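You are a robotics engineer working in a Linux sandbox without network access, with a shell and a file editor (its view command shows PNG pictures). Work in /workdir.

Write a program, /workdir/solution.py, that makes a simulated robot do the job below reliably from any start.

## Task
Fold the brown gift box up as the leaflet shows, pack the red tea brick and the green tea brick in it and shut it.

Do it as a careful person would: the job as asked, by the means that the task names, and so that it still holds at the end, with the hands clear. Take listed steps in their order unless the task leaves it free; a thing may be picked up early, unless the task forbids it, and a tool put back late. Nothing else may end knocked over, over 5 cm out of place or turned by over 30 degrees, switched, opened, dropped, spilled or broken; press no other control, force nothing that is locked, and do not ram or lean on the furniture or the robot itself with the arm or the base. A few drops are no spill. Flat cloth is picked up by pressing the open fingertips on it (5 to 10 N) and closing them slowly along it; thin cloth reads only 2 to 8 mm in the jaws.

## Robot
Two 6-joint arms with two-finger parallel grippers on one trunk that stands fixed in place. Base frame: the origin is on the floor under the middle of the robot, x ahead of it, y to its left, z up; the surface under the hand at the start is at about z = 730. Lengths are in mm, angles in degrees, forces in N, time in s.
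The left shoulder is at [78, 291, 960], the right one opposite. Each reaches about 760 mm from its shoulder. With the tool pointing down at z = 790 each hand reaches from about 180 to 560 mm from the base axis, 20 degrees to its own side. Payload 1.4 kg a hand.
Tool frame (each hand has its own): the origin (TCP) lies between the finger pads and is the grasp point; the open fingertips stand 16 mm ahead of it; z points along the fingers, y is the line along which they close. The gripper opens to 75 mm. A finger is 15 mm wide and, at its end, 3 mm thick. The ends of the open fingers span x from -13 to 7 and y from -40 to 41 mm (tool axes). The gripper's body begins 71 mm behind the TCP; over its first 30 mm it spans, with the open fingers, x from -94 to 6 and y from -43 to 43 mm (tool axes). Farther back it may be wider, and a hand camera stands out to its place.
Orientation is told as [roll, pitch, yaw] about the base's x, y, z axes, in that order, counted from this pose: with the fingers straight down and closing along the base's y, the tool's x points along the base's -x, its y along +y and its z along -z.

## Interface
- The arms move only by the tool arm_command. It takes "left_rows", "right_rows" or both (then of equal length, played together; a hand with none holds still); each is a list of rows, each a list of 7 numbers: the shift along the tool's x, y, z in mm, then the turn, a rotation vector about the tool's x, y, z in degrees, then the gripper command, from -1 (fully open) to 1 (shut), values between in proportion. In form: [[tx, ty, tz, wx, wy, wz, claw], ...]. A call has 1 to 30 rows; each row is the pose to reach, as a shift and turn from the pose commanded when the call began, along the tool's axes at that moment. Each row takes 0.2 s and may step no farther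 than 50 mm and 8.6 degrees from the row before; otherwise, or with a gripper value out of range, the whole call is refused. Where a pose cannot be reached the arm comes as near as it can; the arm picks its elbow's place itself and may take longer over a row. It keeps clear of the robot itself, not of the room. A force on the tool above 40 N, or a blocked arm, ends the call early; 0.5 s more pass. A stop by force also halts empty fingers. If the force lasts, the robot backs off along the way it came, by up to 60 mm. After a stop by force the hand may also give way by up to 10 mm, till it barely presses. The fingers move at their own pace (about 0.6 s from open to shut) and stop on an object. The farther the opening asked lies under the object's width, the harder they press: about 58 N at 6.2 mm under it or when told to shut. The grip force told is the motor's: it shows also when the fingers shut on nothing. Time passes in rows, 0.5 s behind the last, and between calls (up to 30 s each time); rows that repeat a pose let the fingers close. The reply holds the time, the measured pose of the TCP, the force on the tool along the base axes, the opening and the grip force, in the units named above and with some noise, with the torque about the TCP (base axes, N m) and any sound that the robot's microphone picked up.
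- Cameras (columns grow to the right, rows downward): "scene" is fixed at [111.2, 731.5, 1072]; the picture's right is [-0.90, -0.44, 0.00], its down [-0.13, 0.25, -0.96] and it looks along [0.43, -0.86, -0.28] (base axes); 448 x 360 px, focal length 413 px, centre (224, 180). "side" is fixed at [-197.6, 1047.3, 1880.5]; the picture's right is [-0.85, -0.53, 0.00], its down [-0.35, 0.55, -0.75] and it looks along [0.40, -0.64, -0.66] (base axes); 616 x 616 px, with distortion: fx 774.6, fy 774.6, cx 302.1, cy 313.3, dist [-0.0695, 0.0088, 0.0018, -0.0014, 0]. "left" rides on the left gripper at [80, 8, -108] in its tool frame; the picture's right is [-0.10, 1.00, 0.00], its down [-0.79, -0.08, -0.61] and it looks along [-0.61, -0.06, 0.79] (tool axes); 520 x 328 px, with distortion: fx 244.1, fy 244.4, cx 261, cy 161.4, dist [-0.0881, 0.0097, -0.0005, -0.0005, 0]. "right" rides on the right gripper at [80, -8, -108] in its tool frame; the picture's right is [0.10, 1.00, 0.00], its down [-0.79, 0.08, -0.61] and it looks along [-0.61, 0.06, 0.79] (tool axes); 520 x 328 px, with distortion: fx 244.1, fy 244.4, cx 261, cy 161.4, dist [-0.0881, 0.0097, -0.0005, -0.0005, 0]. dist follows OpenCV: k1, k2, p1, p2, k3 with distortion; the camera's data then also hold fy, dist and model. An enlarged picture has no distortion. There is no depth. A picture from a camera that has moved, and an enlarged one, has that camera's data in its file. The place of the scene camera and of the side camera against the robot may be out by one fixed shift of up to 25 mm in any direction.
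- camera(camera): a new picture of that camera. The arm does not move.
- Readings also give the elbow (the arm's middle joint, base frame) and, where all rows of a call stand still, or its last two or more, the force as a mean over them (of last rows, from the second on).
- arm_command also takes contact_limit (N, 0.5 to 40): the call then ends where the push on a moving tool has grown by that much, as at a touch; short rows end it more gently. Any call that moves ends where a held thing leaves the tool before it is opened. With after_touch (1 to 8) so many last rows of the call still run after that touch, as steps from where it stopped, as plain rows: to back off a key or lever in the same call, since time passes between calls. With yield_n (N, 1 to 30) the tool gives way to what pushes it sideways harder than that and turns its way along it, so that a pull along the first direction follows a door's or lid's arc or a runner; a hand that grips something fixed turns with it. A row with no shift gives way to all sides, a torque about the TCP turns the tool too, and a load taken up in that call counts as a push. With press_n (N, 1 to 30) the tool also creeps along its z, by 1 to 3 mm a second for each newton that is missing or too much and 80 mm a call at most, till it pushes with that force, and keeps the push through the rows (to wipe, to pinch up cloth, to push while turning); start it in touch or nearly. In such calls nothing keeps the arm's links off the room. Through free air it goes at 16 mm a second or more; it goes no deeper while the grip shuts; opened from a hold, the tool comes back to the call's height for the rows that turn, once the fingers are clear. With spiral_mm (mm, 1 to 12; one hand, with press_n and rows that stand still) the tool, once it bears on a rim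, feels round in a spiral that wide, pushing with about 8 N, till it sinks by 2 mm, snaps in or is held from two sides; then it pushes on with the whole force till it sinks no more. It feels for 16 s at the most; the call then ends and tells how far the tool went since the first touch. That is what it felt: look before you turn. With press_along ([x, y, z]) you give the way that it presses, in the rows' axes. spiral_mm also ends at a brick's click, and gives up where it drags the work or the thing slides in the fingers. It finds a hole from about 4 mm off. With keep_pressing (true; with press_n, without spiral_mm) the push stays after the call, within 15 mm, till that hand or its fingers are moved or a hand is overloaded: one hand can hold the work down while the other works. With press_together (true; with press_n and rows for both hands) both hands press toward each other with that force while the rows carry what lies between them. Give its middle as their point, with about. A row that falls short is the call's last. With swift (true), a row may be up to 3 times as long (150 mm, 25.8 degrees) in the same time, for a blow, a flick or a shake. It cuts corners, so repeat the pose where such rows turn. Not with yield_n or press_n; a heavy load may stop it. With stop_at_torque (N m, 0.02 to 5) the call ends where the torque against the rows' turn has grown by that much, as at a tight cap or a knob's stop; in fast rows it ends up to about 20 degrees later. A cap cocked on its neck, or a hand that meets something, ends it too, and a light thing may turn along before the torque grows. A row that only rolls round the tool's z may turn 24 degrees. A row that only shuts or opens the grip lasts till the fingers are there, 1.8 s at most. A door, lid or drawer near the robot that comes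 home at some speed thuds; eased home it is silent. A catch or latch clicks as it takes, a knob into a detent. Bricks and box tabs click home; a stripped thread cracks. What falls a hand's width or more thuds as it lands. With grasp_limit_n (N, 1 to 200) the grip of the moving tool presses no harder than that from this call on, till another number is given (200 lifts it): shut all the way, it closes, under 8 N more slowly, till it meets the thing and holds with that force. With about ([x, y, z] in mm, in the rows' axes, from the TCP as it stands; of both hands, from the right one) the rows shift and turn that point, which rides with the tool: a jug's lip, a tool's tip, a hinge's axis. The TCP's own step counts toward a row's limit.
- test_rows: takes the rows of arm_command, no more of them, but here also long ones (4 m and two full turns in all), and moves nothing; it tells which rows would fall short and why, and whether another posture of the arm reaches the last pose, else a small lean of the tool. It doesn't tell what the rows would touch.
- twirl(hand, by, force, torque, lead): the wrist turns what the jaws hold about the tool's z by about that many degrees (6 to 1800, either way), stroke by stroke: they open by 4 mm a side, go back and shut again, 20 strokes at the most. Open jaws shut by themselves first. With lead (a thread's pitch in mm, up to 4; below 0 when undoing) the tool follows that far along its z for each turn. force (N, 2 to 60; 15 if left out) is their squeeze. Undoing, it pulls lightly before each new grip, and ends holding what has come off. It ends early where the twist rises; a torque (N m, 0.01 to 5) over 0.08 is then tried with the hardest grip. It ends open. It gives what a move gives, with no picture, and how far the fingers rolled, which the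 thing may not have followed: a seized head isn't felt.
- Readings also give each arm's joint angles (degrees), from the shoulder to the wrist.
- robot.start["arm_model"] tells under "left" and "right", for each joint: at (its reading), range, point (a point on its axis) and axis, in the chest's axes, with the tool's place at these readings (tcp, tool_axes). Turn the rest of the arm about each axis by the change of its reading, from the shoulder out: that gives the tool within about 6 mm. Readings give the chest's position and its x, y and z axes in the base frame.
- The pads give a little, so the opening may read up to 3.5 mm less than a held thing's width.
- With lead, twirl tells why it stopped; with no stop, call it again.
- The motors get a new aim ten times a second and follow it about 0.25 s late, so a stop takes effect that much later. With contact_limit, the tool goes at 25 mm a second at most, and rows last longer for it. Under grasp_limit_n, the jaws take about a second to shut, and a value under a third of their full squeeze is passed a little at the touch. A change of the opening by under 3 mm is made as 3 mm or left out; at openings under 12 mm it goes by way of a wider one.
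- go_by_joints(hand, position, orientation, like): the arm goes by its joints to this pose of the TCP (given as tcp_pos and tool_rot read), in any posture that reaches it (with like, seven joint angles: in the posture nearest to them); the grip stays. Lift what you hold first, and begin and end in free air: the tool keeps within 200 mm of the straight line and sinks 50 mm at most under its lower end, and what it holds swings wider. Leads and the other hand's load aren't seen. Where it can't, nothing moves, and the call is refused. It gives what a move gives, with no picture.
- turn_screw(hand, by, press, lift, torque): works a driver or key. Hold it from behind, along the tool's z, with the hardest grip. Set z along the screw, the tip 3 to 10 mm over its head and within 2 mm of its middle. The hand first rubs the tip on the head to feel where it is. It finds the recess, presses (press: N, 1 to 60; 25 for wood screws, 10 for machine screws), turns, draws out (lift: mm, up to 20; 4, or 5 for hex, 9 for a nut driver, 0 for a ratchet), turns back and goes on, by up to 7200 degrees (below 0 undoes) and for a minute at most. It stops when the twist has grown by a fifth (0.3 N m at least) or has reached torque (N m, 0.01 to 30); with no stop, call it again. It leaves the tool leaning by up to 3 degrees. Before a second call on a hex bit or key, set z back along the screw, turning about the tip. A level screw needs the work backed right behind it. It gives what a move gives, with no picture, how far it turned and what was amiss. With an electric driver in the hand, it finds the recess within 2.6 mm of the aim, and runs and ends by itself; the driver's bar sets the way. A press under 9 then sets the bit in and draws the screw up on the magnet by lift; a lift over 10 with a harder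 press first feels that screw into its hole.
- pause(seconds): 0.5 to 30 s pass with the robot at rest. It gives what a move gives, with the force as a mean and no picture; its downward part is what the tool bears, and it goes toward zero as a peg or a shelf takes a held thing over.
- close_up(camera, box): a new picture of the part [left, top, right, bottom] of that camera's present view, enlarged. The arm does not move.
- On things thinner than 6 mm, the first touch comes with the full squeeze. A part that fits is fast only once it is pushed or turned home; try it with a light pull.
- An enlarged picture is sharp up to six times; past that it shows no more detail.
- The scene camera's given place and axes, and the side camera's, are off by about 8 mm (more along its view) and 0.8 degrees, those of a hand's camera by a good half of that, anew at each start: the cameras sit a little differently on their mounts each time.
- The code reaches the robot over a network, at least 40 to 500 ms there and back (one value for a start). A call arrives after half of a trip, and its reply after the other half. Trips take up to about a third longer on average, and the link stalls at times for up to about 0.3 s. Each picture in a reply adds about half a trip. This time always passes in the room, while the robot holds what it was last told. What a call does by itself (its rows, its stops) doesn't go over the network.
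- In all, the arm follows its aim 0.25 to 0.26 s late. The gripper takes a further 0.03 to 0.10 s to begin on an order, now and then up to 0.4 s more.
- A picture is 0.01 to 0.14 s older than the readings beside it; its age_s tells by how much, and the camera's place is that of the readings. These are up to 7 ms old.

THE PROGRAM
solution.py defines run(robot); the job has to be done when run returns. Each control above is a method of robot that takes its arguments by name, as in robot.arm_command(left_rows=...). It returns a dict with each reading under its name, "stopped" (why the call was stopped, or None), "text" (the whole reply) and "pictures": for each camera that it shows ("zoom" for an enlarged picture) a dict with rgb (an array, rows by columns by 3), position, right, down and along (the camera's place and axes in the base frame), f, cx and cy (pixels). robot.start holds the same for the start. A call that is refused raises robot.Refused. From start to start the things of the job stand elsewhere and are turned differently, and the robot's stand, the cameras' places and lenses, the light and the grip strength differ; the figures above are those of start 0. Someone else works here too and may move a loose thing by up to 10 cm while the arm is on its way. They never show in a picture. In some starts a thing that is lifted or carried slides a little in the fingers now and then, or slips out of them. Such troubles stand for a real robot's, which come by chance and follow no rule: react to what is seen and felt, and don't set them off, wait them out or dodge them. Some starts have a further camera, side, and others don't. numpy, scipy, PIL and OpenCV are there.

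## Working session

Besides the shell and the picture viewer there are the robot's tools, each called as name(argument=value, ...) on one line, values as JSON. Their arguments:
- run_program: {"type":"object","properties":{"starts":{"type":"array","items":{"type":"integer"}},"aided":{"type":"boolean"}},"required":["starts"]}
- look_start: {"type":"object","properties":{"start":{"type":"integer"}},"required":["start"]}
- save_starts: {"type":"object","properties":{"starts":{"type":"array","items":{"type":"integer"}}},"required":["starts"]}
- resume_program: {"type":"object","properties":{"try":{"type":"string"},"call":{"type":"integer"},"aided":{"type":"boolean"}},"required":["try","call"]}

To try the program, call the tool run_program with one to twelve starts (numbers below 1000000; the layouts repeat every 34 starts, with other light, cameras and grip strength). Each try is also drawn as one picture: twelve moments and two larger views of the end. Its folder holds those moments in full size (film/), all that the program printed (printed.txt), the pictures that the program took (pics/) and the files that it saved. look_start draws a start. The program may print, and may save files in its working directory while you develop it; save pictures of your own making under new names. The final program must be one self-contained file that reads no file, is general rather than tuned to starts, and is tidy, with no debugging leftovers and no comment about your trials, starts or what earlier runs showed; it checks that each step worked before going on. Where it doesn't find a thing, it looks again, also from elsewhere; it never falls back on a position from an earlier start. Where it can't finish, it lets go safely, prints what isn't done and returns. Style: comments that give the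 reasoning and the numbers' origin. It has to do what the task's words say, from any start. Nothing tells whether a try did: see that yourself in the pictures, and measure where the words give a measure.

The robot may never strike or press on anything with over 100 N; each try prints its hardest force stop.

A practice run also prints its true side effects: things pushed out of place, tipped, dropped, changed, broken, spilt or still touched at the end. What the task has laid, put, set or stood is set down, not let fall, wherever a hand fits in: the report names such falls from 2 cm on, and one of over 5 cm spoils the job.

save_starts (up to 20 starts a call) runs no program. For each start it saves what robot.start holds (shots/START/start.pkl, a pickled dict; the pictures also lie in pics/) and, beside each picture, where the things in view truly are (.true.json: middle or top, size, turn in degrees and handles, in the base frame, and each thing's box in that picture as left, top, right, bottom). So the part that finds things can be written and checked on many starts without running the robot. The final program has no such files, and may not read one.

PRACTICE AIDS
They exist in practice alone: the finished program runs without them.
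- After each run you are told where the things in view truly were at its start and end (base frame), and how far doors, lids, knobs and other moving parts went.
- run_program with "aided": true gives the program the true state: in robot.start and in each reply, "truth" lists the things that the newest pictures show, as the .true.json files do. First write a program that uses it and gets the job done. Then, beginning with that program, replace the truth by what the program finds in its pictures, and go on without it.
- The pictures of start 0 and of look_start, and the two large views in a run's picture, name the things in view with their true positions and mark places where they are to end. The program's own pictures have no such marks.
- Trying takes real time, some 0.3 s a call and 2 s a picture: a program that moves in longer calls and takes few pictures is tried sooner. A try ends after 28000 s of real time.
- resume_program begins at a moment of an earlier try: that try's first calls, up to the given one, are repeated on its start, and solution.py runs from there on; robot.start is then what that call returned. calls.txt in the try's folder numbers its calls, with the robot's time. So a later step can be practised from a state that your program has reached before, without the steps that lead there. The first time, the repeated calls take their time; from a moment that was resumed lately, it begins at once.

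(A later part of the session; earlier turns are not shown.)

run_program(starts=[49,36,40,42,44,46,48,50,51,52,54,55], aided=true)

```text
start 49: the program ran to its end; ended at 392 s after 207 calls; force stops 1, the hardest at 42 N; side effects: none; picture: runs/049_start49/film.png
truly, at the start (base frame, mm): brown gift box middle [494.0, 40.0, 731.0], turned -69.0 degrees; red tea brick middle [506.0, 301.0, 741.0], turned -108.0 degrees; brown gift box inside top [495.0, 40.0, 733.0], turned -69.0 degrees; green tea brick middle [558.0, -124.0, 741.0], turned 39.0 degrees
truly, at the end (base frame, mm): brown gift box middle [547.0, -56.0, 732.0], turned -25.0 degrees; red tea brick middle [400.0, 430.0, 741.0], turned -69.0 degrees; brown gift box inside top [548.0, -55.0, 733.0], turned -25.0 degrees; green tea brick middle [400.0, -419.0, 741.0], turned 65.0 degrees; brown gift box inner wall middle [491.0, -175.0, 732.0], turned to 0.0 degrees (shut 90.0, open 0.0); brown gift box wall top middle [500.0, -155.0, 732.0], turned to -0.0 degrees (shut 90.0, open 0.0); brown gift box left front ear middle [420.0, -92.0, 739.0], turned to 0.5 degrees (shut 90.0, open 0.0); brown gift box front wall middle [510.0, -134.0, 732.0], turned to 0.3 degrees (shut 90.0, open 0.0); brown gift box left lid wing middle [537.0, 136.0, 732.0], turned to 1.2 degrees (shut 90.0, open 0.0); brown gift box right front ear middle [586.0, -171.0, 751.0], turned to 0.4 degrees (shut 90.0, open 0.0); brown gift box left back ear middle [494.0, 64.0, 739.0], turned to 1.1 degrees (shut 90.0, open 0.0)
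truly, parts that move: brown gift box left front ear turns from 90 (shut) to 0 (open) degrees: -0 at the start, -0 to 0.5 on the way, 0.5 at the end; brown gift box left side turns from 90 (shut) to 0 (open) degrees: 0 at the start, 0 to 53.6 on the way, 21.2 at the end; brown gift box inner wall turns from 90 (shut) to 0 (open) degrees: 0 at the start, 0 to 0 on the way, 0 at the end; brown gift box wall top turns from 90 (shut) to 0 (open) degrees: -0 at the start, -0 to -0 on the way, -0 at the end; brown gift box front wall turns from 90 (shut) to 0 (open) degrees: -0 at the start, -0 to 1.1 on the way, 0.3 at the end; brown gift box left back ear turns from 90 (shut) to 0 (open) degrees: 0 at the start, 0 to 1.5 on the way, 1.1 at the end; brown gift box back wall turns from 90 (shut) to 0 (open) degrees: -0 at the start, -0.3 to 1.5 on the way, -0.1 at the end; brown gift box right front ear turns from 90 (shut) to 0 (open) degrees: -0 at the start, -9.9 to 0.4 on the way, 0.4 at the end
Stopped: the left side is out of reach. Not done: left side, left front ear, right front ear, inner wall, front wall, tabs, left back ear, right back ear, left lid wing, right lid wing, lid flap, back wall, red tea brick, green tea brick, lid

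start 36: the program ran to its end; ended at 1269 s after 503 calls; force stops 1, the hardest at 40 N; side effects: none; picture: runs/049_start36/film.png
truly, at the start (base frame, mm): brown gift box middle [390.0, 7.0, 731.0], turned -108.0 degrees; red tea brick middle [442.0, 195.0, 741.0], turned 145.0 degrees; brown gift box inside top [392.0, 6.0, 733.0], turned -108.0 degrees; green tea brick middle [369.0, -263.0, 741.0], turned 137.0 degrees; brown gift box right front ear middle [276.0, -63.0, 731.0], turned to -0.0 degrees (shut 90.0, open 0.0); brown gift box left front ear middle [338.0, 130.0, 731.0], turned to -0.0 degrees (shut 90.0, open 0.0); brown gift box right side middle [359.0, -90.0, 731.0], turned to 0.0 degrees (shut 90.0, open 0.0); brown gift box wall top middle [286.0, 40.0, 731.0], turned to -0.0 degrees (shut 90.0, open 0.0); brown gift box inner wall middle [265.0, 47.0, 731.0], turned to 0.0 degrees (shut 90.0, open 0.0); brown gift box front wall middle [308.0, 33.0, 731.0], turned to -0.0 degrees (shut 90.0, open 0.0); brown gift box left side middle [421.0, 103.0, 731.0], turned to 0.0 degrees (shut 90.0, open 0.0); brown gift box right back ear middle [441.0, -115.0, 731.0], turned to 0.0 degrees (shut 90.0, open 0.0); brown gift box left back ear middle [502.0, 77.0, 731.0], turned to 0.0 degrees (shut 90.0, open 0.0); brown gift box back wall middle [472.0, -19.0, 731.0], turned to -0.0 degrees (shut 90.0, open 0.0); brown gift box right lid wing middle [524.0, -132.0, 731.0], turned to 0.0 degrees (shut 90.0, open 0.0); brown gift box lid middle [550.0, -44.0, 731.0], turned to 0.0 degrees (shut 90.0, open 0.0)
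truly, at the end (base frame, mm): brown gift box middle [340.0, -85.0, 731.0], turned -148.0 degrees; red tea brick middle [396.0, 433.0, 741.0], turned 109.0 degrees; brown gift box inside top [340.0, -87.0, 733.0], turned -148.0 degrees; green tea brick middle [398.0, -428.0, 741.0], turned 69.0 degrees; brown gift box right lid wing middle [340.0, -227.0, 819.0], turned to 99.1 degrees (shut 90.0, open 0.0); brown gift box lid flap middle [425.0, -222.0, 873.0], turned to 54.2 degrees (shut 90.0, open 0.0); brown gift box lid middle [409.0, -196.0, 809.0], turned to 10.6 degrees (shut 90.0, open 0.0); brown gift box right back ear middle [324.0, -171.0, 751.0], turned to 86.3 degrees (shut 90.0, open 0.0); brown gift box back wall middle [382.0, -154.0, 745.0], turned to 44.0 degrees (shut 90.0, open 0.0); brown gift box right side middle [271.0, -128.0, 751.0], turned to 90.5 degrees (shut 90.0, open 0.0); brown gift box left lid wing middle [467.0, -147.0, 819.0], turned to 97.5 degrees (shut 90.0, open 0.0); brown gift box left back ear middle [423.0, -109.0, 750.0], turned to 87.2 degrees (shut 90.0, open 0.0); brown gift box right front ear middle [258.0, -62.0, 751.0], turned to 89.5 degrees (shut 90.0, open 0.0); brown gift box wall top middle [306.0, -31.0, 771.0], turned to 80.0 degrees (shut 90.0, open 0.0); brown gift box inner wall middle [308.0, -35.0, 752.0], turned to 98.8 degrees (shut 90.0, open 0.0); brown gift box front wall middle [304.0, -29.0, 751.0], turned to 89.3 degrees (shut 90.0, open 0.0)
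truly, parts that move: brown gift box right front ear turns from 90 (shut) to 0 (open) degrees: -0 at the start, -10.5 to 138.8 on the way, 89.5 at the end; brown gift box left front ear turns from 90 (shut) to 0 (open) degrees: -0 at the start, -11.3 to 139.6 on the way, 89.5 at the end; brown gift box right side turns from 90 (shut) to 0 (open) degrees: 0 at the start, 0 to 139.3 on the way, 90.5 at the end; brown gift box wall top turns from 90 (shut) to 0 (open) degrees: -0 at the start, -0 to 94.9 on the way, 80 at the end; brown gift box inner wall turns from 90 (shut) to 0 (open) degrees: 0 at the start, -0.1 to 110 on the way, 98.8 at the end; brown gift box front wall turns from 90 (shut) to 0 (open) degrees: -0 at the start, -0.4 to 92.8 on the way, 89.3 at the end; brown gift box left side turns from 90 (shut) to 0 (open) degrees: 0 at the start, 0 to 139.6 on the way, 91.4 at the end; brown gift box right back ear turns from 90 (shut) to 0 (open) degrees: 0 at the start, -10.5 to 146.2 on the way, 86.3 at the end
Stopped: the red brick cannot be carried. Not done: red tea brick, green tea brick, lid

start 40: the program ran to its end; ended at 1466 s after 618 calls; force stops 5, the hardest at 44 N; side effects: none; picture: runs/049_start40/film.png
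truly, at the start (base frame, mm): brown gift box middle [438.0, -6.0, 731.0], turned -83.0 degrees; red tea brick middle [466.0, 278.0, 741.0], turned 69.0 degrees; brown gift box inside top [440.0, -5.0, 733.0], turned -83.0 degrees; green tea brick middle [524.0, -189.0, 741.0], turned 30.0 degrees; brown gift box left front ear middle [340.0, 84.0, 731.0], turned to -0.0 degrees (shut 90.0, open 0.0); brown gift box left side middle [427.0, 95.0, 731.0], turned to 0.0 degrees (shut 90.0, open 0.0); brown gift box front wall middle [353.0, -16.0, 731.0], turned to -0.0 degrees (shut 90.0, open 0.0); brown gift box left back ear middle [512.0, 104.0, 731.0], turned to 0.0 degrees (shut 90.0, open 0.0); brown gift box wall top middle [330.0, -18.0, 731.0], turned to -0.0 degrees (shut 90.0, open 0.0); brown gift box inner wall middle [308.0, -21.0, 731.0], turned to 0.0 degrees (shut 90.0, open 0.0); brown gift box back wall middle [524.0, 4.0, 731.0], turned to -0.0 degrees (shut 90.0, open 0.0); brown gift box left lid wing middle [596.0, 105.0, 731.0], turned to 0.0 degrees (shut 90.0, open 0.0); brown gift box right front ear middle [363.0, -116.0, 731.0], turned to -0.0 degrees (shut 90.0, open 0.0); brown gift box right side middle [450.0, -106.0, 731.0], turned to 0.0 degrees (shut 90.0, open 0.0); brown gift box lid middle [605.0, 14.0, 731.0], turned to 0.0 degrees (shut 90.0, open 0.0); brown gift box right back ear middle [535.0, -96.0, 731.0], turned to 0.0 degrees (shut 90.0, open 0.0)
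truly, at the end (base frame, mm): brown gift box middle [361.0, 47.0, 732.0], turned -36.0 degrees; red tea brick middle [403.0, 435.0, 741.0], turned 110.0 degrees; brown gift box inside top [362.0, 48.0, 733.0], turned -36.0 degrees; green tea brick middle [398.0, -435.0, 741.0], turned -110.0 degrees; brown gift box left lid wing middle [393.0, 234.0, 743.0], turned to 53.2 degrees (shut 90.0, open 0.0); brown gift box lid flap middle [502.0, 238.0, 744.0], turned to 55.4 degrees (shut 90.0, open 0.0); brown gift box left back ear middle [353.0, 135.0, 751.0], turned to 83.3 degrees (shut 90.0, open 0.0); brown gift box lid middle [460.0, 182.0, 732.0], turned to 0.0 degrees (shut 90.0, open 0.0); brown gift box left side middle [296.0, 95.0, 751.0], turned to 90.6 degrees (shut 90.0, open 0.0); brown gift box back wall middle [412.0, 117.0, 732.0], turned to -0.0 degrees (shut 90.0, open 0.0); brown gift box right lid wing middle [522.0, 140.0, 746.0], turned to 98.8 degrees (shut 90.0, open 0.0); brown gift box right back ear middle [448.0, 65.0, 751.0], turned to 84.6 degrees (shut 90.0, open 0.0); brown gift box left front ear middle [278.0, 30.0, 751.0], turned to 89.5 degrees (shut 90.0, open 0.0); brown gift box wall top middle [324.0, -4.0, 771.0], turned to 79.0 degrees (shut 90.0, open 0.0); brown gift box right front ear middle [370.0, -38.0, 751.0], turned to 89.5 degrees (shut 90.0, open 0.0); brown gift box inner wall middle [326.0, -1.0, 753.0], turned to 99.8 degrees (shut 90.0, open 0.0)
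truly, parts that move: brown gift box left front ear turns from 90 (shut) to 0 (open) degrees: -0 at the start, -9.8 to 139.3 on the way, 89.5 at the end; brown gift box left side turns from 90 (shut) to 0 (open) degrees: 0 at the start, 0 to 138.9 on the way, 90.6 at the end; brown gift box front wall turns from 90 (shut) to 0 (open) degrees: -0 at the start, -0.4 to 92.8 on the way, 89.4 at the end; brown gift box left back ear turns from 90 (shut) to 0 (open) degrees: 0 at the start, -9.8 to 143 on the way, 83.3 at the end; brown gift box wall top turns from 90 (shut) to 0 (open) degrees: -0 at the start, -0 to 95.9 on the way, 79 at the end; brown gift box inner wall turns from 90 (shut) to 0 (open) degrees: 0 at the start, 0 to 111.5 on the way, 99.8 at the end; brown gift box back wall turns from 90 (shut) to 0 (open) degrees: -0 at the start, -5.9 to 1.3 on the way, -0 at the end; brown gift box left lid wing turns from 90 (shut) to 0 (open) degrees: 0 at the start, 0 to 98.7 on the way, 53.2 at the end
Stopped: left lid wing: stopped in row 19 (left hand): the force on the tool passed its limit at 43 N (the readings are from after the stop); the commanded pose is now the measured one. Not done: left lid wing, back wall, red tea brick, green tea brick, lid

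start 42: the program ran to its end; ended at 1555 s after 679 calls; force stops 0; side effects: gift box roll is still touched; picture: runs/049_start42/film.png
truly, at the start (base frame, mm): brown gift box middle [395.0, 29.0, 731.0], turned -81.0 degrees; red tea brick middle [366.0, 298.0, 741.0], turned 68.0 degrees; brown gift box inside top [397.0, 29.0, 733.0], turned -81.0 degrees; green tea brick middle [455.0, -181.0, 741.0], turned 143.0 degrees; brown gift box left side middle [379.0, 128.0, 731.0], turned to 0.0 degrees (shut 90.0, open 0.0); brown gift box left back ear middle [463.0, 142.0, 731.0], turned to 0.0 degrees (shut 90.0, open 0.0); brown gift box left front ear middle [292.0, 114.0, 731.0], turned to -0.0 degrees (shut 90.0, open 0.0); brown gift box right front ear middle [326.0, -85.0, 731.0], turned to -0.0 degrees (shut 90.0, open 0.0); brown gift box left lid wing middle [548.0, 147.0, 731.0], turned to 0.0 degrees (shut 90.0, open 0.0); brown gift box right side middle [412.0, -71.0, 731.0], turned to 0.0 degrees (shut 90.0, open 0.0); brown gift box wall top middle [288.0, 11.0, 731.0], turned to -0.0 degrees (shut 90.0, open 0.0); brown gift box inner wall middle [265.0, 7.0, 731.0], turned to 0.0 degrees (shut 90.0, open 0.0); brown gift box back wall middle [480.0, 43.0, 731.0], turned to -0.0 degrees (shut 90.0, open 0.0); brown gift box front wall middle [310.0, 14.0, 731.0], turned to -0.0 degrees (shut 90.0, open 0.0); brown gift box lid middle [560.0, 56.0, 731.0], turned to 0.0 degrees (shut 90.0, open 0.0); brown gift box right back ear middle [496.0, -57.0, 731.0], turned to 0.0 degrees (shut 90.0, open 0.0)
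truly, at the end (base frame, mm): brown gift box middle [347.0, 59.0, 731.0], turned -16.0 degrees; red tea brick middle [311.0, 62.0, 744.0], turned 164.0 degrees; brown gift box inside top [347.0, 61.0, 733.0], turned -16.0 degrees; green tea brick middle [373.0, 54.0, 744.0], turned 168.0 degrees; brown gift box wall top middle [329.0, -1.0, 771.0], turned to 84.9 degrees (shut 90.0, open 0.0); brown gift box front wall middle [328.0, -5.0, 751.0], turned to 90.8 degrees (shut 90.0, open 0.0); brown gift box inner wall middle [330.0, 2.0, 752.0], turned to 94.0 degrees (shut 90.0, open 0.0); brown gift box left front ear middle [274.0, 15.0, 751.0], turned to 90.2 degrees (shut 90.0, open 0.0); brown gift box right front ear middle [384.0, -17.0, 751.0], turned to 91.1 degrees (shut 90.0, open 0.0); brown gift box left side middle [269.0, 82.0, 751.0], turned to 90.2 degrees (shut 90.0, open 0.0); brown gift box right side middle [425.0, 36.0, 751.0], turned to 88.7 degrees (shut 90.0, open 0.0); brown gift box left back ear middle [308.0, 138.0, 751.0], turned to 85.6 degrees (shut 90.0, open 0.0); brown gift box right back ear middle [426.0, 111.0, 751.0], turned to 67.5 degrees (shut 90.0, open 0.0); brown gift box back wall middle [371.0, 142.0, 735.0], turned to 10.9 degrees (shut 90.0, open 0.0); brown gift box lid flap middle [398.0, 232.0, 843.0], turned to 72.0 degrees (shut 90.0, open 0.0); brown gift box left lid wing middle [313.0, 212.0, 796.0], turned to 96.8 degrees (shut 90.0, open 0.0)
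truly, parts that move: brown gift box left side turns from 90 (shut) to 0 (open) degrees: 0 at the start, 0 to 141.6 on the way, 90.2 at the end; brown gift box left back ear turns from 90 (shut) to 0 (open) degrees: 0 at the start, -16.3 to 146.1 on the way, 85.6 at the end; brown gift box left front ear turns from 90 (shut) to 0 (open) degrees: -0 at the start, -16.3 to 139.1 on the way, 90.2 at the end; brown gift box right front ear turns from 90 (shut) to 0 (open) degrees: -0 at the start, -18.9 to 139 on the way, 91.1 at the end; brown gift box left lid wing turns from 90 (shut) to 0 (open) degrees: 0 at the start, 0 to 163.9 on the way, 96.8 at the end; brown gift box right side turns from 90 (shut) to 0 (open) degrees: 0 at the start, 0 to 142.5 on the way, 88.7 at the end; brown gift box wall top turns from 90 (shut) to 0 (open) degrees: -0 at the start, -0.1 to 98.7 on the way, 84.9 at the end; brown gift box inner wall turns from 90 (shut) to 0 (open) degrees: 0 at the start, 0 to 109.8 on the way, 94 at the end

start 44: the program ran to its end; ended at 1372 s after 563 calls; force stops 1, the hardest at 40 N; side effects: none; picture: runs/049_start44/film.png
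truly, at the start (base frame, mm): brown gift box middle [351.0, 97.0, 731.0], turned -123.0 degrees; red tea brick middle [380.0, 290.0, 741.0], turned 111.0 degrees; brown gift box inside top [352.0, 96.0, 733.0], turned -123.0 degrees; green tea brick middle [383.0, -142.0, 741.0], turned -123.0 degrees; brown gift box left front ear middle [332.0, 229.0, 731.0], turned to -0.0 degrees (shut 90.0, open 0.0); brown gift box wall top middle [259.0, 156.0, 731.0], turned to -0.0 degrees (shut 90.0, open 0.0); brown gift box inner wall middle [240.0, 168.0, 731.0], turned to 0.0 degrees (shut 90.0, open 0.0); brown gift box front wall middle [278.0, 144.0, 731.0], turned to -0.0 degrees (shut 90.0, open 0.0); brown gift box left side middle [406.0, 182.0, 731.0], turned to 0.0 degrees (shut 90.0, open 0.0); brown gift box left back ear middle [477.0, 136.0, 731.0], turned to 0.0 degrees (shut 90.0, open 0.0); brown gift box right front ear middle [223.0, 60.0, 731.0], turned to -0.0 degrees (shut 90.0, open 0.0); brown gift box back wall middle [423.0, 50.0, 731.0], turned to -0.0 degrees (shut 90.0, open 0.0); brown gift box right side middle [296.0, 12.0, 731.0], turned to 0.0 degrees (shut 90.0, open 0.0); brown gift box left lid wing middle [543.0, 82.0, 731.0], turned to 0.0 degrees (shut 90.0, open 0.0); brown gift box right back ear middle [368.0, -34.0, 731.0], turned to 0.0 degrees (shut 90.0, open 0.0); brown gift box lid middle [492.0, 7.0, 731.0], turned to 0.0 degrees (shut 90.0, open 0.0)
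truly, at the end (base frame, mm): brown gift box middle [347.0, -93.0, 731.0], turned -15.0 degrees; red tea brick middle [318.0, -85.0, 744.0], turned 164.0 degrees; brown gift box inside top [347.0, -91.0, 733.0], turned -15.0 degrees; green tea brick middle [377.0, -101.0, 744.0], turned -14.0 degrees; brown gift box wall top middle [330.0, -154.0, 771.0], turned to 83.9 degrees (shut 90.0, open 0.0); brown gift box front wall middle [330.0, -157.0, 751.0], turned to 89.3 degrees (shut 90.0, open 0.0); brown gift box right front ear middle [386.0, -169.0, 751.0], turned to 89.5 degrees (shut 90.0, open 0.0); brown gift box inner wall middle [331.0, -150.0, 752.0], turned to 94.9 degrees (shut 90.0, open 0.0); brown gift box lid flap middle [333.0, -146.0, 749.0], turned to 83.7 degrees (shut 90.0, open 0.0); brown gift box left front ear middle [275.0, -139.0, 751.0], turned to 89.5 degrees (shut 90.0, open 0.0); brown gift box lid middle [349.0, -86.0, 768.0], turned to 95.7 degrees (shut 90.0, open 0.0); brown gift box right side middle [425.0, -114.0, 751.0], turned to 90.6 degrees (shut 90.0, open 0.0); brown gift box right lid wing middle [421.0, -107.0, 753.0], turned to 95.7 degrees (shut 90.0, open 0.0); brown gift box left side middle [268.0, -72.0, 751.0], turned to 89.6 degrees (shut 90.0, open 0.0); brown gift box left lid wing middle [275.0, -68.0, 753.0], turned to 96.9 degrees (shut 90.0, open 0.0); brown gift box right back ear middle [420.0, -47.0, 751.0], turned to 89.3 degrees (shut 90.0, open 0.0)
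truly, parts that move: brown gift box left front ear turns from 90 (shut) to 0 (open) degrees: -0 at the start, -16.5 to 140 on the way, 89.5 at the end; brown gift box wall top turns from 90 (shut) to 0 (open) degrees: -0 at the start, -0 to 102.4 on the way, 83.9 at the end; brown gift box inner wall turns from 90 (shut) to 0 (open) degrees: 0 at the start, 0 to 108.9 on the way, 94.9 at the end; brown gift box front wall turns from 90 (shut) to 0 (open) degrees: -0 at the start, -0.4 to 92.3 on the way, 89.3 at the end; brown gift box left side turns from 90 (shut) to 0 (open) degrees: 0 at the start, 0 to 141.7 on the way, 89.6 at the end; brown gift box left back ear turns from 90 (shut) to 0 (open) degrees: 0 at the start, -16.5 to 145.4 on the way, 89.1 at the end; brown gift box right front ear turns from 90 (shut) to 0 (open) degrees: -0 at the start, -13 to 138.5 on the way, 89.5 at the end; brown gift box back wall turns from 90 (shut) to 0 (open) degrees: -0 at the start, -4.7 to 90.7 on the way, 87 at the end

start 46: the program ran to its end; ended at 1422 s after 602 calls; force stops 1, the hardest at 40 N; side effects: none; picture: runs/049_start46/film.png
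truly, at the start (base frame, mm): brown gift box middle [451.0, 1.0, 731.0], turned -77.0 degrees; red tea brick middle [410.0, 268.0, 741.0], turned 123.0 degrees; brown gift box inside top [453.0, 2.0, 733.0], turned -77.0 degrees; green tea brick middle [434.0, -169.0, 741.0], turned -65.0 degrees; brown gift box right front ear middle [388.0, -116.0, 731.0], turned to -0.0 degrees (shut 90.0, open 0.0); brown gift box right side middle [474.0, -97.0, 731.0], turned to 0.0 degrees (shut 90.0, open 0.0); brown gift box left front ear middle [343.0, 80.0, 731.0], turned to -0.0 degrees (shut 90.0, open 0.0); brown gift box left side middle [429.0, 100.0, 731.0], turned to 0.0 degrees (shut 90.0, open 0.0); brown gift box wall top middle [345.0, -23.0, 731.0], turned to -0.0 degrees (shut 90.0, open 0.0); brown gift box inner wall middle [323.0, -28.0, 731.0], turned to 0.0 degrees (shut 90.0, open 0.0); brown gift box front wall middle [367.0, -18.0, 731.0], turned to -0.0 degrees (shut 90.0, open 0.0); brown gift box right back ear middle [557.0, -78.0, 731.0], turned to 0.0 degrees (shut 90.0, open 0.0); brown gift box left back ear middle [512.0, 119.0, 731.0], turned to 0.0 degrees (shut 90.0, open 0.0); brown gift box back wall middle [535.0, 21.0, 731.0], turned to -0.0 degrees (shut 90.0, open 0.0); brown gift box left lid wing middle [596.0, 128.0, 731.0], turned to 0.0 degrees (shut 90.0, open 0.0); brown gift box right lid wing middle [637.0, -50.0, 731.0], turned to 0.0 degrees (shut 90.0, open 0.0)
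truly, at the end (base frame, mm): brown gift box middle [338.0, -71.0, 731.0], turned -166.0 degrees; red tea brick middle [370.0, -60.0, 744.0], turned 14.0 degrees; brown gift box inside top [338.0, -72.0, 733.0], turned -166.0 degrees; green tea brick middle [305.0, -79.0, 744.0], turned -167.0 degrees; brown gift box right back ear middle [296.0, -147.0, 751.0], turned to 89.3 degrees (shut 90.0, open 0.0); brown gift box back wall middle [354.0, -136.0, 751.0], turned to 86.9 degrees (shut 90.0, open 0.0); brown gift box right lid wing middle [266.0, -94.0, 755.0], turned to 97.3 degrees (shut 90.0, open 0.0); brown gift box right side middle [258.0, -91.0, 751.0], turned to 89.2 degrees (shut 90.0, open 0.0); brown gift box left back ear middle [411.0, -117.0, 751.0], turned to 89.5 degrees (shut 90.0, open 0.0); brown gift box lid middle [339.0, -77.0, 769.0], turned to 94.0 degrees (shut 90.0, open 0.0); brown gift box left lid wing middle [412.0, -57.0, 755.0], turned to 96.5 degrees (shut 90.0, open 0.0); brown gift box left side middle [417.0, -50.0, 751.0], turned to 89.2 degrees (shut 90.0, open 0.0); brown gift box right front ear middle [266.0, -23.0, 751.0], turned to 89.5 degrees (shut 90.0, open 0.0); brown gift box lid flap middle [324.0, -17.0, 753.0], turned to 85.3 degrees (shut 90.0, open 0.0); brown gift box wall top middle [322.0, -9.0, 771.0], turned to 80.5 degrees (shut 90.0, open 0.0); brown gift box inner wall middle [323.0, -13.0, 752.0], turned to 98.3 degrees (shut 90.0, open 0.0)
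truly, parts that move: brown gift box right front ear turns from 90 (shut) to 0 (open) degrees: -0 at the start, -17.2 to 139.6 on the way, 89.5 at the end; brown gift box right side turns from 90 (shut) to 0 (open) degrees: 0 at the start, 0 to 141.9 on the way, 89.2 at the end; brown gift box left front ear turns from 90 (shut) to 0 (open) degrees: -0 at the start, -14.8 to 139.5 on the way, 89.5 at the end; brown gift box left side turns from 90 (shut) to 0 (open) degrees: 0 at the start, 0 to 141.3 on the way, 89.2 at the end; brown gift box wall top turns from 90 (shut) to 0 (open) degrees: -0 at the start, -0 to 86.7 on the way, 80.5 at the end; brown gift box inner wall turns from 90 (shut) to 0 (open) degrees: 0 at the start, 0 to 112.1 on the way, 98.3 at the end; brown gift box front wall turns from 90 (shut) to 0 (open) degrees: -0 at the start, -0.4 to 92.2 on the way, 89.3 at the end; brown gift box right back ear turns from 90 (shut) to 0 (open) degrees: 0 at the start, -17.2 to 146.2 on the way, 89.3 at the end

start 48: the program ran to its end; ended at 1587 s after 706 calls; force stops 3, the hardest at 41 N; side effects: none; picture: runs/049_start48/film.png
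truly, at the start (base frame, mm): brown gift box middle [387.0, -16.0, 731.0], turned -99.0 degrees; red tea brick middle [440.0, 174.0, 741.0], turned 128.0 degrees; brown gift box inside top [389.0, -16.0, 733.0], turned -99.0 degrees; green tea brick middle [469.0, -233.0, 741.0], turned 61.0 degrees; brown gift box left front ear middle [316.0, 97.0, 731.0], turned to -0.0 degrees (shut 90.0, open 0.0); brown gift box right side middle [372.0, -116.0, 731.0], turned to 0.0 degrees (shut 90.0, open 0.0); brown gift box left side middle [403.0, 84.0, 731.0], turned to 0.0 degrees (shut 90.0, open 0.0); brown gift box right back ear middle [457.0, -128.0, 731.0], turned to 0.0 degrees (shut 90.0, open 0.0); brown gift box right front ear middle [286.0, -102.0, 731.0], turned to -0.0 degrees (shut 90.0, open 0.0); brown gift box front wall middle [302.0, -3.0, 731.0], turned to -0.0 degrees (shut 90.0, open 0.0); brown gift box wall top middle [280.0, 1.0, 731.0], turned to -0.0 degrees (shut 90.0, open 0.0); brown gift box inner wall middle [257.0, 4.0, 731.0], turned to 0.0 degrees (shut 90.0, open 0.0); brown gift box back wall middle [473.0, -29.0, 731.0], turned to -0.0 degrees (shut 90.0, open 0.0); brown gift box left back ear middle [487.0, 71.0, 731.0], turned to 0.0 degrees (shut 90.0, open 0.0); brown gift box right lid wing middle [542.0, -132.0, 731.0], turned to 0.0 degrees (shut 90.0, open 0.0); brown gift box lid middle [553.0, -41.0, 731.0], turned to 0.0 degrees (shut 90.0, open 0.0)
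truly, at the end (base frame, mm): brown gift box middle [357.0, -42.0, 731.0], turned -161.0 degrees; red tea brick middle [398.0, -16.0, 757.0], turned 112.0 degrees; brown gift box inside top [358.0, -44.0, 733.0], turned -161.0 degrees; green tea brick middle [328.0, -43.0, 744.0], turned 17.0 degrees; brown gift box right lid wing middle [329.0, -193.0, 799.0], turned to 98.4 degrees (shut 90.0, open 0.0); brown gift box lid flap middle [413.0, -208.0, 850.0], turned to 61.2 degrees (shut 90.0, open 0.0); brown gift box lid middle [403.0, -178.0, 788.0], turned to 39.8 degrees (shut 90.0, open 0.0); brown gift box right back ear middle [322.0, -122.0, 750.0], turned to 86.1 degrees (shut 90.0, open 0.0); brown gift box left lid wing middle [471.0, -144.0, 798.0], turned to 96.1 degrees (shut 90.0, open 0.0); brown gift box back wall middle [385.0, -124.0, 735.0], turned to 11.7 degrees (shut 90.0, open 0.0); brown gift box right side middle [280.0, -68.0, 751.0], turned to 91.9 degrees (shut 90.0, open 0.0); brown gift box left back ear middle [435.0, -85.0, 751.0], turned to 83.5 degrees (shut 90.0, open 0.0); brown gift box wall top middle [337.0, 18.0, 771.0], turned to 88.8 degrees (shut 90.0, open 0.0); brown gift box left front ear middle [391.0, 36.0, 751.0], turned to 89.5 degrees (shut 90.0, open 0.0); brown gift box right front ear middle [283.0, 0.0, 750.0], turned to 89.5 degrees (shut 90.0, open 0.0); brown gift box front wall middle [336.0, 21.0, 751.0], turned to 89.2 degrees (shut 90.0, open 0.0)
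truly, parts that move: brown gift box left front ear turns from 90 (shut) to 0 (open) degrees: -0 at the start, -12.8 to 139.9 on the way, 89.5 at the end; brown gift box right side turns from 90 (shut) to 0 (open) degrees: 0 at the start, 0 to 140.4 on the way, 91.9 at the end; brown gift box left side turns from 90 (shut) to 0 (open) degrees: 0 at the start, 0 to 140.3 on the way, 88.9 at the end; brown gift box right back ear turns from 90 (shut) to 0 (open) degrees: 0 at the start, -12.9 to 147 on the way, 86.1 at the end; brown gift box right front ear turns from 90 (shut) to 0 (open) degrees: -0 at the start, -12.9 to 138.2 on the way, 89.5 at the end; brown gift box front wall turns from 90 (shut) to 0 (open) degrees: -0 at the start, -0.7 to 92.6 on the way, 89.2 at the end; brown gift box wall top turns from 90 (shut) to 0 (open) degrees: -0 at the start, -0.8 to 95.4 on the way, 88.8 at the end; brown gift box inner wall turns from 90 (shut) to 0 (open) degrees: 0 at the start, 0 to 109.2 on the way, 90.1 at the end

start 50: the program ran to its end; ended at 1590 s after 622 calls; force stops 0; side effects: none; picture: runs/049_start50/film.png
truly, at the start (base frame, mm): brown gift box middle [402.0, -48.0, 731.0], turned -89.0 degrees; red tea brick middle [463.0, 178.0, 741.0], turned -173.0 degrees; brown gift box inside top [403.0, -48.0, 733.0], turned -89.0 degrees; green tea brick middle [382.0, -249.0, 741.0], turned 173.0 degrees; brown gift box right front ear middle [316.0, -151.0, 731.0], turned to -0.0 degrees (shut 90.0, open 0.0); brown gift box right side middle [404.0, -149.0, 731.0], turned to 0.0 degrees (shut 90.0, open 0.0); brown gift box inner wall middle [270.0, -51.0, 731.0], turned to 0.0 degrees (shut 90.0, open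 0.0); brown gift box wall top middle [293.0, -51.0, 731.0], turned to -0.0 degrees (shut 90.0, open 0.0); brown gift box front wall middle [315.0, -50.0, 731.0], turned to -0.0 degrees (shut 90.0, open 0.0); brown gift box right back ear middle [489.0, -147.0, 731.0], turned to 0.0 degrees (shut 90.0, open 0.0); brown gift box left front ear middle [312.0, 51.0, 731.0], turned to -0.0 degrees (shut 90.0, open 0.0); brown gift box back wall middle [488.0, -46.0, 731.0], turned to -0.0 degrees (shut 90.0, open 0.0); brown gift box left side middle [399.0, 53.0, 731.0], turned to 0.0 degrees (shut 90.0, open 0.0); brown gift box right lid wing middle [573.0, -136.0, 731.0], turned to 0.0 degrees (shut 90.0, open 0.0); brown gift box left back ear middle [485.0, 55.0, 731.0], turned to 0.0 degrees (shut 90.0, open 0.0); brown gift box lid middle [569.0, -44.0, 731.0], turned to 0.0 degrees (shut 90.0, open 0.0)
truly, at the end (base frame, mm): brown gift box middle [363.0, 147.0, 731.0], turned -167.0 degrees; red tea brick middle [395.0, 158.0, 744.0], turned -167.0 degrees; brown gift box inside top [364.0, 145.0, 733.0], turned -167.0 degrees; green tea brick middle [329.0, 140.0, 744.0], turned -168.0 degrees; brown gift box wall top middle [349.0, 209.0, 771.0], turned to 84.0 degrees (shut 90.0, open 0.0); brown gift box inner wall middle [350.0, 205.0, 752.0], turned to 94.9 degrees (shut 90.0, open 0.0); brown gift box front wall middle [348.0, 212.0, 751.0], turned to 89.2 degrees (shut 90.0, open 0.0); brown gift box right front ear middle [293.0, 196.0, 751.0], turned to 89.5 degrees (shut 90.0, open 0.0); brown gift box left front ear middle [405.0, 222.0, 751.0], turned to 89.5 degrees (shut 90.0, open 0.0); brown gift box right side middle [284.0, 129.0, 751.0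], turned to 90.3 degrees (shut 90.0, open 0.0); brown gift box left side middle [443.0, 165.0, 751.0], turned to 88.6 degrees (shut 90.0, open 0.0); brown gift box lid middle [385.0, 54.0, 823.0], turned to 36.6 degrees (shut 90.0, open 0.0); brown gift box lid flap middle [383.0, 63.0, 893.0], turned to 57.3 degrees (shut 90.0, open 0.0); brown gift box right back ear middle [320.0, 71.0, 751.0], turned to 86.6 degrees (shut 90.0, open 0.0); brown gift box left back ear middle [436.0, 97.0, 751.0], turned to 86.3 degrees (shut 90.0, open 0.0); brown gift box back wall middle [381.0, 70.0, 747.0], turned to 50.1 degrees (shut 90.0, open 0.0)
truly, parts that move: brown gift box right front ear turns from 90 (shut) to 0 (open) degrees: -0 at the start, -10.4 to 139.6 on the way, 89.5 at the end; brown gift box right side turns from 90 (shut) to 0 (open) degrees: 0 at the start, 0 to 139.2 on the way, 90.3 at the end; brown gift box inner wall turns from 90 (shut) to 0 (open) degrees: 0 at the start, 0 to 109.9 on the way, 94.9 at the end; brown gift box wall top turns from 90 (shut) to 0 (open) degrees: -0 at the start, -0.1 to 99.5 on the way, 84 at the end; brown gift box front wall turns from 90 (shut) to 0 (open) degrees: -0 at the start, -0.4 to 92.8 on the way, 89.2 at the end; brown gift box right back ear turns from 90 (shut) to 0 (open) degrees: 0 at the start, -10.4 to 143.7 on the way, 86.6 at the end; brown gift box left front ear turns from 90 (shut) to 0 (open) degrees: -0 at the start, -10.2 to 138.4 on the way, 89.5 at the end; brown gift box back wall turns from 90 (shut) to 0 (open) degrees: -0 at the start, -5.8 to 90.7 on the way, 50.1 at the end

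start 51: the program ran to its end; ended at 1012 s after 434 calls; force stops 0; side effects: none; picture: runs/049_start51/film.png
truly, at the start (base frame, mm): brown gift box middle [390.0, -24.0, 731.0], turned -76.0 degrees; red tea brick middle [465.0, 178.0, 741.0], turned 133.0 degrees; brown gift box inside top [391.0, -24.0, 733.0], turned -76.0 degrees; green tea brick middle [443.0, -235.0, 741.0], turned 166.0 degrees; brown gift box right front ear middle [329.0, -143.0, 731.0], turned to -0.0 degrees (shut 90.0, open 0.0)
truly, at the end (base frame, mm): brown gift box middle [393.0, -136.0, 731.0], turned 34.0 degrees; red tea brick middle [399.0, 446.0, 741.0], turned 112.0 degrees; brown gift box inside top [392.0, -135.0, 733.0], turned 34.0 degrees; green tea brick middle [400.0, -431.0, 741.0], turned 72.0 degrees; brown gift box left front ear middle [380.0, -221.0, 752.0], turned to 89.5 degrees (shut 90.0, open 0.0); brown gift box left side middle [324.0, -182.0, 751.0], turned to 88.0 degrees (shut 90.0, open 0.0); brown gift box wall top middle [428.0, -189.0, 772.0], turned to 74.0 degrees (shut 90.0, open 0.0); brown gift box front wall middle [430.0, -192.0, 751.0], turned to 89.5 degrees (shut 90.0, open 0.0); brown gift box inner wall middle [426.0, -186.0, 753.0], turned to 104.6 degrees (shut 90.0, open 0.0); brown gift box left back ear middle [277.0, -111.0, 751.0], turned to 1.3 degrees (shut 90.0, open 0.0); brown gift box right front ear middle [476.0, -157.0, 752.0], turned to 89.5 degrees (shut 90.0, open 0.0); brown gift box back wall middle [345.0, -64.0, 732.0], turned to 0.1 degrees (shut 90.0, open 0.0); brown gift box right side middle [461.0, -91.0, 751.0], turned to 88.0 degrees (shut 90.0, open 0.0); brown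 gift box left lid wing middle [222.0, -46.0, 732.0], turned to 0.4 degrees (shut 90.0, open 0.0); brown gift box lid flap middle [257.0, 67.0, 732.0], turned to 0.2 degrees (shut 90.0, open 0.0); brown gift box right lid wing middle [374.0, 56.0, 732.0], turned to 0.2 degrees (shut 90.0, open 0.0)
truly, parts that move: brown gift box right front ear turns from 90 (shut) to 0 (open) degrees: -0 at the start, -11.6 to 139.1 on the way, 89.5 at the end; brown gift box left front ear turns from 90 (shut) to 0 (open) degrees: -0 at the start, -10.6 to 138.8 on the way, 89.5 at the end; brown gift box left side turns from 90 (shut) to 0 (open) degrees: 0 at the start, 0 to 139.3 on the way, 88 at the end; brown gift box left back ear turns from 90 (shut) to 0 (open) degrees: 0 at the start, -10.6 to 1.5 on the way, 1.3 at the end; brown gift box front wall turns from 90 (shut) to 0 (open) degrees: -0 at the start, -0.2 to 93.1 on the way, 89.5 at the end; brown gift box wall top turns from 90 (shut) to 0 (open) degrees: -0 at the start, -0 to 96.1 on the way, 74 at the end; brown gift box inner wall turns from 90 (shut) to 0 (open) degrees: 0 at the start, 0 to 119.1 on the way, 104.6 at the end; brown gift box left lid wing turns from 90 (shut) to 0 (open) degrees: 0 at the start, 0 to 0.5 on the way, 0.4 at the end
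Stopped: tabs: stopped in row 1 (left hand): the arm was blocked (hand on something outside); the commanded pose is now the measured one. Not done: tabs, left back ear, right back ear, left lid wing, right lid wing, lid flap, back wall, red tea brick, green tea brick, lid

start 52: the program ran to its end; ended at 1670 s after 614 calls; force stops 0; side effects: gift box lid is still touched; gift box flap is still touched; gift box back is still touched; picture: runs/049_start52/film.png
truly, at the start (base frame, mm): brown gift box middle [388.0, 52.0, 731.0], turned -85.0 degrees; red tea brick middle [470.0, 234.0, 741.0], turned -154.0 degrees; brown gift box inside top [390.0, 52.0, 733.0], turned -85.0 degrees; green tea brick middle [463.0, -224.0, 741.0], turned 119.0 degrees; brown gift box left side middle [379.0, 153.0, 731.0], turned to 0.0 degrees (shut 90.0, open 0.0); brown gift box left back ear middle [464.0, 160.0, 731.0], turned to 0.0 degrees (shut 90.0, open 0.0); brown gift box left front ear middle [292.0, 145.0, 731.0], turned to -0.0 degrees (shut 90.0, open 0.0); brown gift box right front ear middle [311.0, -56.0, 731.0], turned to -0.0 degrees (shut 90.0, open 0.0); brown gift box right side middle [398.0, -49.0, 731.0], turned to 0.0 degrees (shut 90.0, open 0.0); brown gift box back wall middle [474.0, 60.0, 731.0], turned to -0.0 degrees (shut 90.0, open 0.0); brown gift box front wall middle [302.0, 44.0, 731.0], turned to -0.0 degrees (shut 90.0, open 0.0); brown gift box left lid wing middle [549.0, 159.0, 731.0], turned to 0.0 degrees (shut 90.0, open 0.0); brown gift box wall top middle [280.0, 42.0, 731.0], turned to -0.0 degrees (shut 90.0, open 0.0); brown gift box right back ear middle [483.0, -40.0, 731.0], turned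 to 0.0 degrees (shut 90.0, open 0.0); brown gift box inner wall middle [257.0, 40.0, 731.0], turned to 0.0 degrees (shut 90.0, open 0.0); brown gift box lid middle [555.0, 67.0, 731.0], turned to 0.0 degrees (shut 90.0, open 0.0)
truly, at the end (base frame, mm): brown gift box middle [333.0, 9.0, 731.0], turned 179.0 degrees; red tea brick middle [363.0, 12.0, 744.0], turned -178.0 degrees; brown gift box inside top [333.0, 7.0, 733.0], turned 179.0 degrees; green tea brick middle [293.0, 14.0, 744.0], turned 5.0 degrees; brown gift box lid flap middle [334.0, 73.0, 804.0], turned to -42.1 degrees (shut 90.0, open 0.0); brown gift box back wall middle [332.0, -58.0, 751.0], turned to 90.6 degrees (shut 90.0, open 0.0); brown gift box wall top middle [334.0, 72.0, 771.0], turned to 80.1 degrees (shut 90.0, open 0.0); brown gift box inner wall middle [334.0, 68.0, 752.0], turned to 98.7 degrees (shut 90.0, open 0.0); brown gift box front wall middle [334.0, 75.0, 751.0], turned to 89.3 degrees (shut 90.0, open 0.0); brown gift box lid middle [333.0, 3.0, 781.0], turned to 79.1 degrees (shut 90.0, open 0.0); brown gift box right back ear middle [272.0, -54.0, 751.0], turned to 90.0 degrees (shut 90.0, open 0.0); brown gift box left back ear middle [390.0, -56.0, 750.0], turned to 90.0 degrees (shut 90.0, open 0.0); brown gift box left front ear middle [390.0, 71.0, 750.0], turned to 89.5 degrees (shut 90.0, open 0.0); brown gift box right front ear middle [276.0, 73.0, 751.0], turned to 89.5 degrees (shut 90.0, open 0.0); brown gift box left lid wing middle [407.0, 7.0, 768.0], turned to 99.2 degrees (shut 90.0, open 0.0); brown gift box right lid wing middle [257.0, 9.0, 768.0], turned to 95.8 degrees (shut 90.0, open 0.0)
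truly, parts that move: brown gift box left side turns from 90 (shut) to 0 (open) degrees: 0 at the start, 0 to 141.2 on the way, 91.9 at the end; brown gift box left back ear turns from 90 (shut) to 0 (open) degrees: 0 at the start, -14.6 to 147.7 on the way, 90 at the end; brown gift box left front ear turns from 90 (shut) to 0 (open) degrees: -0 at the start, -14.6 to 138.6 on the way, 89.5 at the end; brown gift box right front ear turns from 90 (shut) to 0 (open) degrees: -0 at the start, -17.6 to 139.3 on the way, 89.5 at the end; brown gift box right side turns from 90 (shut) to 0 (open) degrees: 0 at the start, 0 to 142.1 on the way, 88.7 at the end; brown gift box back wall turns from 90 (shut) to 0 (open) degrees: -0 at the start, -4.4 to 90.7 on the way, 90.6 at the end; brown gift box front wall turns from 90 (shut) to 0 (open) degrees: -0 at the start, -0.2 to 92.2 on the way, 89.3 at the end; brown gift box left lid wing turns from 90 (shut) to 0 (open) degrees: 0 at the start, 0 to 165.6 on the way, 99.2 at the end

start 54: the program ran to its end; ended at 1653 s after 798 calls; force stops 2, the hardest at 40 N; side effects: none; picture: runs/049_start54/film.png
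truly, at the start (base frame, mm): brown gift box middle [396.0, 31.0, 731.0], turned -86.0 degrees; red tea brick middle [434.0, 280.0, 741.0], turned -153.0 degrees; brown gift box inside top [398.0, 31.0, 733.0], turned -86.0 degrees; green tea brick middle [456.0, -179.0, 741.0], turned 41.0 degrees; brown gift box right side middle [403.0, -70.0, 731.0], turned to 0.0 degrees (shut 90.0, open 0.0); brown gift box right front ear middle [316.0, -75.0, 731.0], turned to -0.0 degrees (shut 90.0, open 0.0); brown gift box left side middle [389.0, 132.0, 731.0], turned to 0.0 degrees (shut 90.0, open 0.0); brown gift box left front ear middle [302.0, 126.0, 731.0], turned to -0.0 degrees (shut 90.0, open 0.0); brown gift box left back ear middle [475.0, 137.0, 731.0], turned to 0.0 degrees (shut 90.0, open 0.0); brown gift box right back ear middle [488.0, -64.0, 731.0], turned to 0.0 degrees (shut 90.0, open 0.0); brown gift box front wall middle [310.0, 25.0, 731.0], turned to -0.0 degrees (shut 90.0, open 0.0); brown gift box wall top middle [287.0, 24.0, 731.0], turned to -0.0 degrees (shut 90.0, open 0.0); brown gift box inner wall middle [265.0, 22.0, 731.0], turned to 0.0 degrees (shut 90.0, open 0.0); brown gift box left lid wing middle [559.0, 134.0, 731.0], turned to 0.0 degrees (shut 90.0, open 0.0); brown gift box back wall middle [482.0, 37.0, 731.0], turned to -0.0 degrees (shut 90.0, open 0.0); brown gift box right lid wing middle [572.0, -49.0, 731.0], turned to 0.0 degrees (shut 90.0, open 0.0)
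truly, at the end (base frame, mm): brown gift box middle [467.0, -71.0, 731.0], turned 33.0 degrees; red tea brick middle [393.0, 426.0, 741.0], turned -69.0 degrees; brown gift box inside top [466.0, -70.0, 733.0], turned 33.0 degrees; green tea brick middle [400.0, -416.0, 741.0], turned 70.0 degrees; brown gift box lid flap middle [339.0, 128.0, 744.0], turned to 56.6 degrees (shut 90.0, open 0.0); brown gift box left front ear middle [453.0, -156.0, 751.0], turned to 89.5 degrees (shut 90.0, open 0.0); brown gift box left side middle [398.0, -116.0, 751.0], turned to 88.9 degrees (shut 90.0, open 0.0); brown gift box right lid wing middle [438.0, 112.0, 746.0], turned to 97.8 degrees (shut 90.0, open 0.0); brown gift box wall top middle [501.0, -125.0, 771.0], turned to 88.9 degrees (shut 90.0, open 0.0); brown gift box front wall middle [503.0, -128.0, 751.0], turned to 89.2 degrees (shut 90.0, open 0.0); brown gift box inner wall middle [499.0, -122.0, 751.0], turned to 90.0 degrees (shut 90.0, open 0.0); brown gift box lid middle [376.0, 69.0, 732.0], turned to 0.0 degrees (shut 90.0, open 0.0); brown gift box left back ear middle [381.0, -49.0, 751.0], turned to 84.9 degrees (shut 90.0, open 0.0); brown gift box left lid wing middle [312.0, 31.0, 746.0], turned to 95.5 degrees (shut 90.0, open 0.0); brown gift box right front ear middle [550.0, -94.0, 751.0], turned to 89.5 degrees (shut 90.0, open 0.0)
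truly, parts that move: brown gift box right side turns from 90 (shut) to 0 (open) degrees: 0 at the start, 0 to 140 on the way, 88.8 at the end; brown gift box right front ear turns from 90 (shut) to 0 (open) degrees: -0 at the start, -12 to 139.5 on the way, 89.5 at the end; brown gift box left side turns from 90 (shut) to 0 (open) degrees: 0 at the start, 0 to 140.5 on the way, 88.9 at the end; brown gift box left front ear turns from 90 (shut) to 0 (open) degrees: -0 at the start, -13.2 to 138 on the way, 89.5 at the end; brown gift box left back ear turns from 90 (shut) to 0 (open) degrees: 0 at the start, -13.1 to 146.8 on the way, 84.9 at the end; brown gift box right back ear turns from 90 (shut) to 0 (open) degrees: 0 at the start, -12 to 142.7 on the way, 82.9 at the end; brown gift box front wall turns from 90 (shut) to 0 (open) degrees: -0 at the start, -0.6 to 92.4 on the way, 89.2 at the end; brown gift box wall top turns from 90 (shut) to 0 (open) degrees: -0 at the start, -0.1 to 96.6 on the way, 88.9 at the end

start 55: the program ran to its end; ended at 1064 s after 413 calls; force stops 3, the hardest at 40 N; side effects: none; picture: runs/049_start55/film.png
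truly, at the start (base frame, mm): brown gift box middle [396.0, -9.0, 731.0], turned -87.0 degrees; red tea brick middle [441.0, 266.0, 741.0], turned 144.0 degrees; brown gift box inside top [398.0, -9.0, 733.0], turned -87.0 degrees; green tea brick middle [386.0, -223.0, 741.0], turned 106.0 degrees; brown gift box left front ear middle [305.0, 88.0, 731.0], turned to -0.0 degrees (shut 90.0, open 0.0); brown gift box inner wall middle [265.0, -15.0, 731.0], turned to 0.0 degrees (shut 90.0, open 0.0); brown gift box wall top middle [287.0, -14.0, 731.0], turned to -0.0 degrees (shut 90.0, open 0.0); brown gift box front wall middle [310.0, -13.0, 731.0], turned to -0.0 degrees (shut 90.0, open 0.0); brown gift box left side middle [392.0, 92.0, 731.0], turned to 0.0 degrees (shut 90.0, open 0.0); brown gift box right front ear middle [314.0, -114.0, 731.0], turned to -0.0 degrees (shut 90.0, open 0.0); brown gift box left back ear middle [477.0, 96.0, 731.0], turned to 0.0 degrees (shut 90.0, open 0.0); brown gift box back wall middle [483.0, -5.0, 731.0], turned to -0.0 degrees (shut 90.0, open 0.0); brown gift box right side middle [401.0, -110.0, 731.0], turned to 0.0 degrees (shut 90.0, open 0.0); brown gift box right back ear middle [486.0, -106.0, 731.0], turned to 0.0 degrees (shut 90.0, open 0.0); brown gift box left lid wing middle [562.0, 90.0, 731.0], turned to 0.0 degrees (shut 90.0, open 0.0); brown gift box lid middle [564.0, -2.0, 731.0], turned to 0.0 degrees (shut 90.0, open 0.0)
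truly, at the end (base frame, mm): brown gift box middle [374.0, 21.0, 731.0], turned 26.0 degrees; red tea brick middle [402.0, 435.0, 741.0], turned 110.0 degrees; brown gift box inside top [373.0, 23.0, 733.0], turned 26.0 degrees; green tea brick middle [397.0, -431.0, 741.0], turned 69.0 degrees; brown gift box lid flap middle [268.0, 241.0, 732.0], turned to 0.2 degrees (shut 90.0, open 0.0); brown gift box right lid wing middle [383.0, 214.0, 732.0], turned to 0.3 degrees (shut 90.0, open 0.0); brown gift box lid middle [301.0, 172.0, 732.0], turned to -0.1 degrees (shut 90.0, open 0.0); brown gift box left lid wing middle [218.0, 135.0, 732.0], turned to 0.4 degrees (shut 90.0, open 0.0); brown gift box right back ear middle [414.0, 136.0, 750.0], turned to 1.3 degrees (shut 90.0, open 0.0); brown gift box back wall middle [336.0, 99.0, 732.0], turned to 0.1 degrees (shut 90.0, open 0.0); brown gift box left back ear middle [260.0, 62.0, 751.0], turned to -3.7 degrees (shut 90.0, open 0.0); brown gift box left front ear middle [349.0, -64.0, 753.0], turned to 82.9 degrees (shut 90.0, open 0.0); brown gift box wall top middle [412.0, -59.0, 766.0], turned to 43.9 degrees (shut 90.0, open 0.0); brown gift box inner wall middle [404.0, -43.0, 776.0], turned to 62.6 degrees (shut 90.0, open 0.0); brown gift box front wall middle [408.0, -49.0, 747.0], turned to 53.1 degrees (shut 90.0, open 0.0); brown gift box right side middle [452.0, 59.0, 751.0], turned to 75.4 degrees (shut 90.0, open 0.0)
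truly, parts that move: brown gift box left front ear turns from 90 (shut) to 0 (open) degrees: -0 at the start, -16.5 to 139.8 on the way, 82.9 at the end; brown gift box inner wall turns from 90 (shut) to 0 (open) degrees: 0 at the start, 0 to 114.8 on the way, 62.6 at the end; brown gift box wall top turns from 90 (shut) to 0 (open) degrees: -0 at the start, -0 to 99.4 on the way, 43.9 at the end; brown gift box front wall turns from 90 (shut) to 0 (open) degrees: -0 at the start, -0.7 to 92.4 on the way, 53.1 at the end; brown gift box left side turns from 90 (shut) to 0 (open) degrees: 0 at the start, 0 to 141.7 on the way, 84.6 at the end; brown gift box right front ear turns from 90 (shut) to 0 (open) degrees: -0 at the start, -14.3 to 139.5 on the way, 81.9 at the end; brown gift box left back ear turns from 90 (shut) to 0 (open) degrees: 0 at the start, -16.5 to 0.5 on the way, -3.7 at the end; brown gift box back wall turns from 90 (shut) to 0 (open) degrees: -0 at the start, -1.2 to 3.3 on the way, 0.1 at the end
Stopped: tabs: the front wall does not lock. Not done: tabs, left back ear, right back ear, left lid wing, right lid wing, lid flap, back wall, red tea brick, green tea brick, lid
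```

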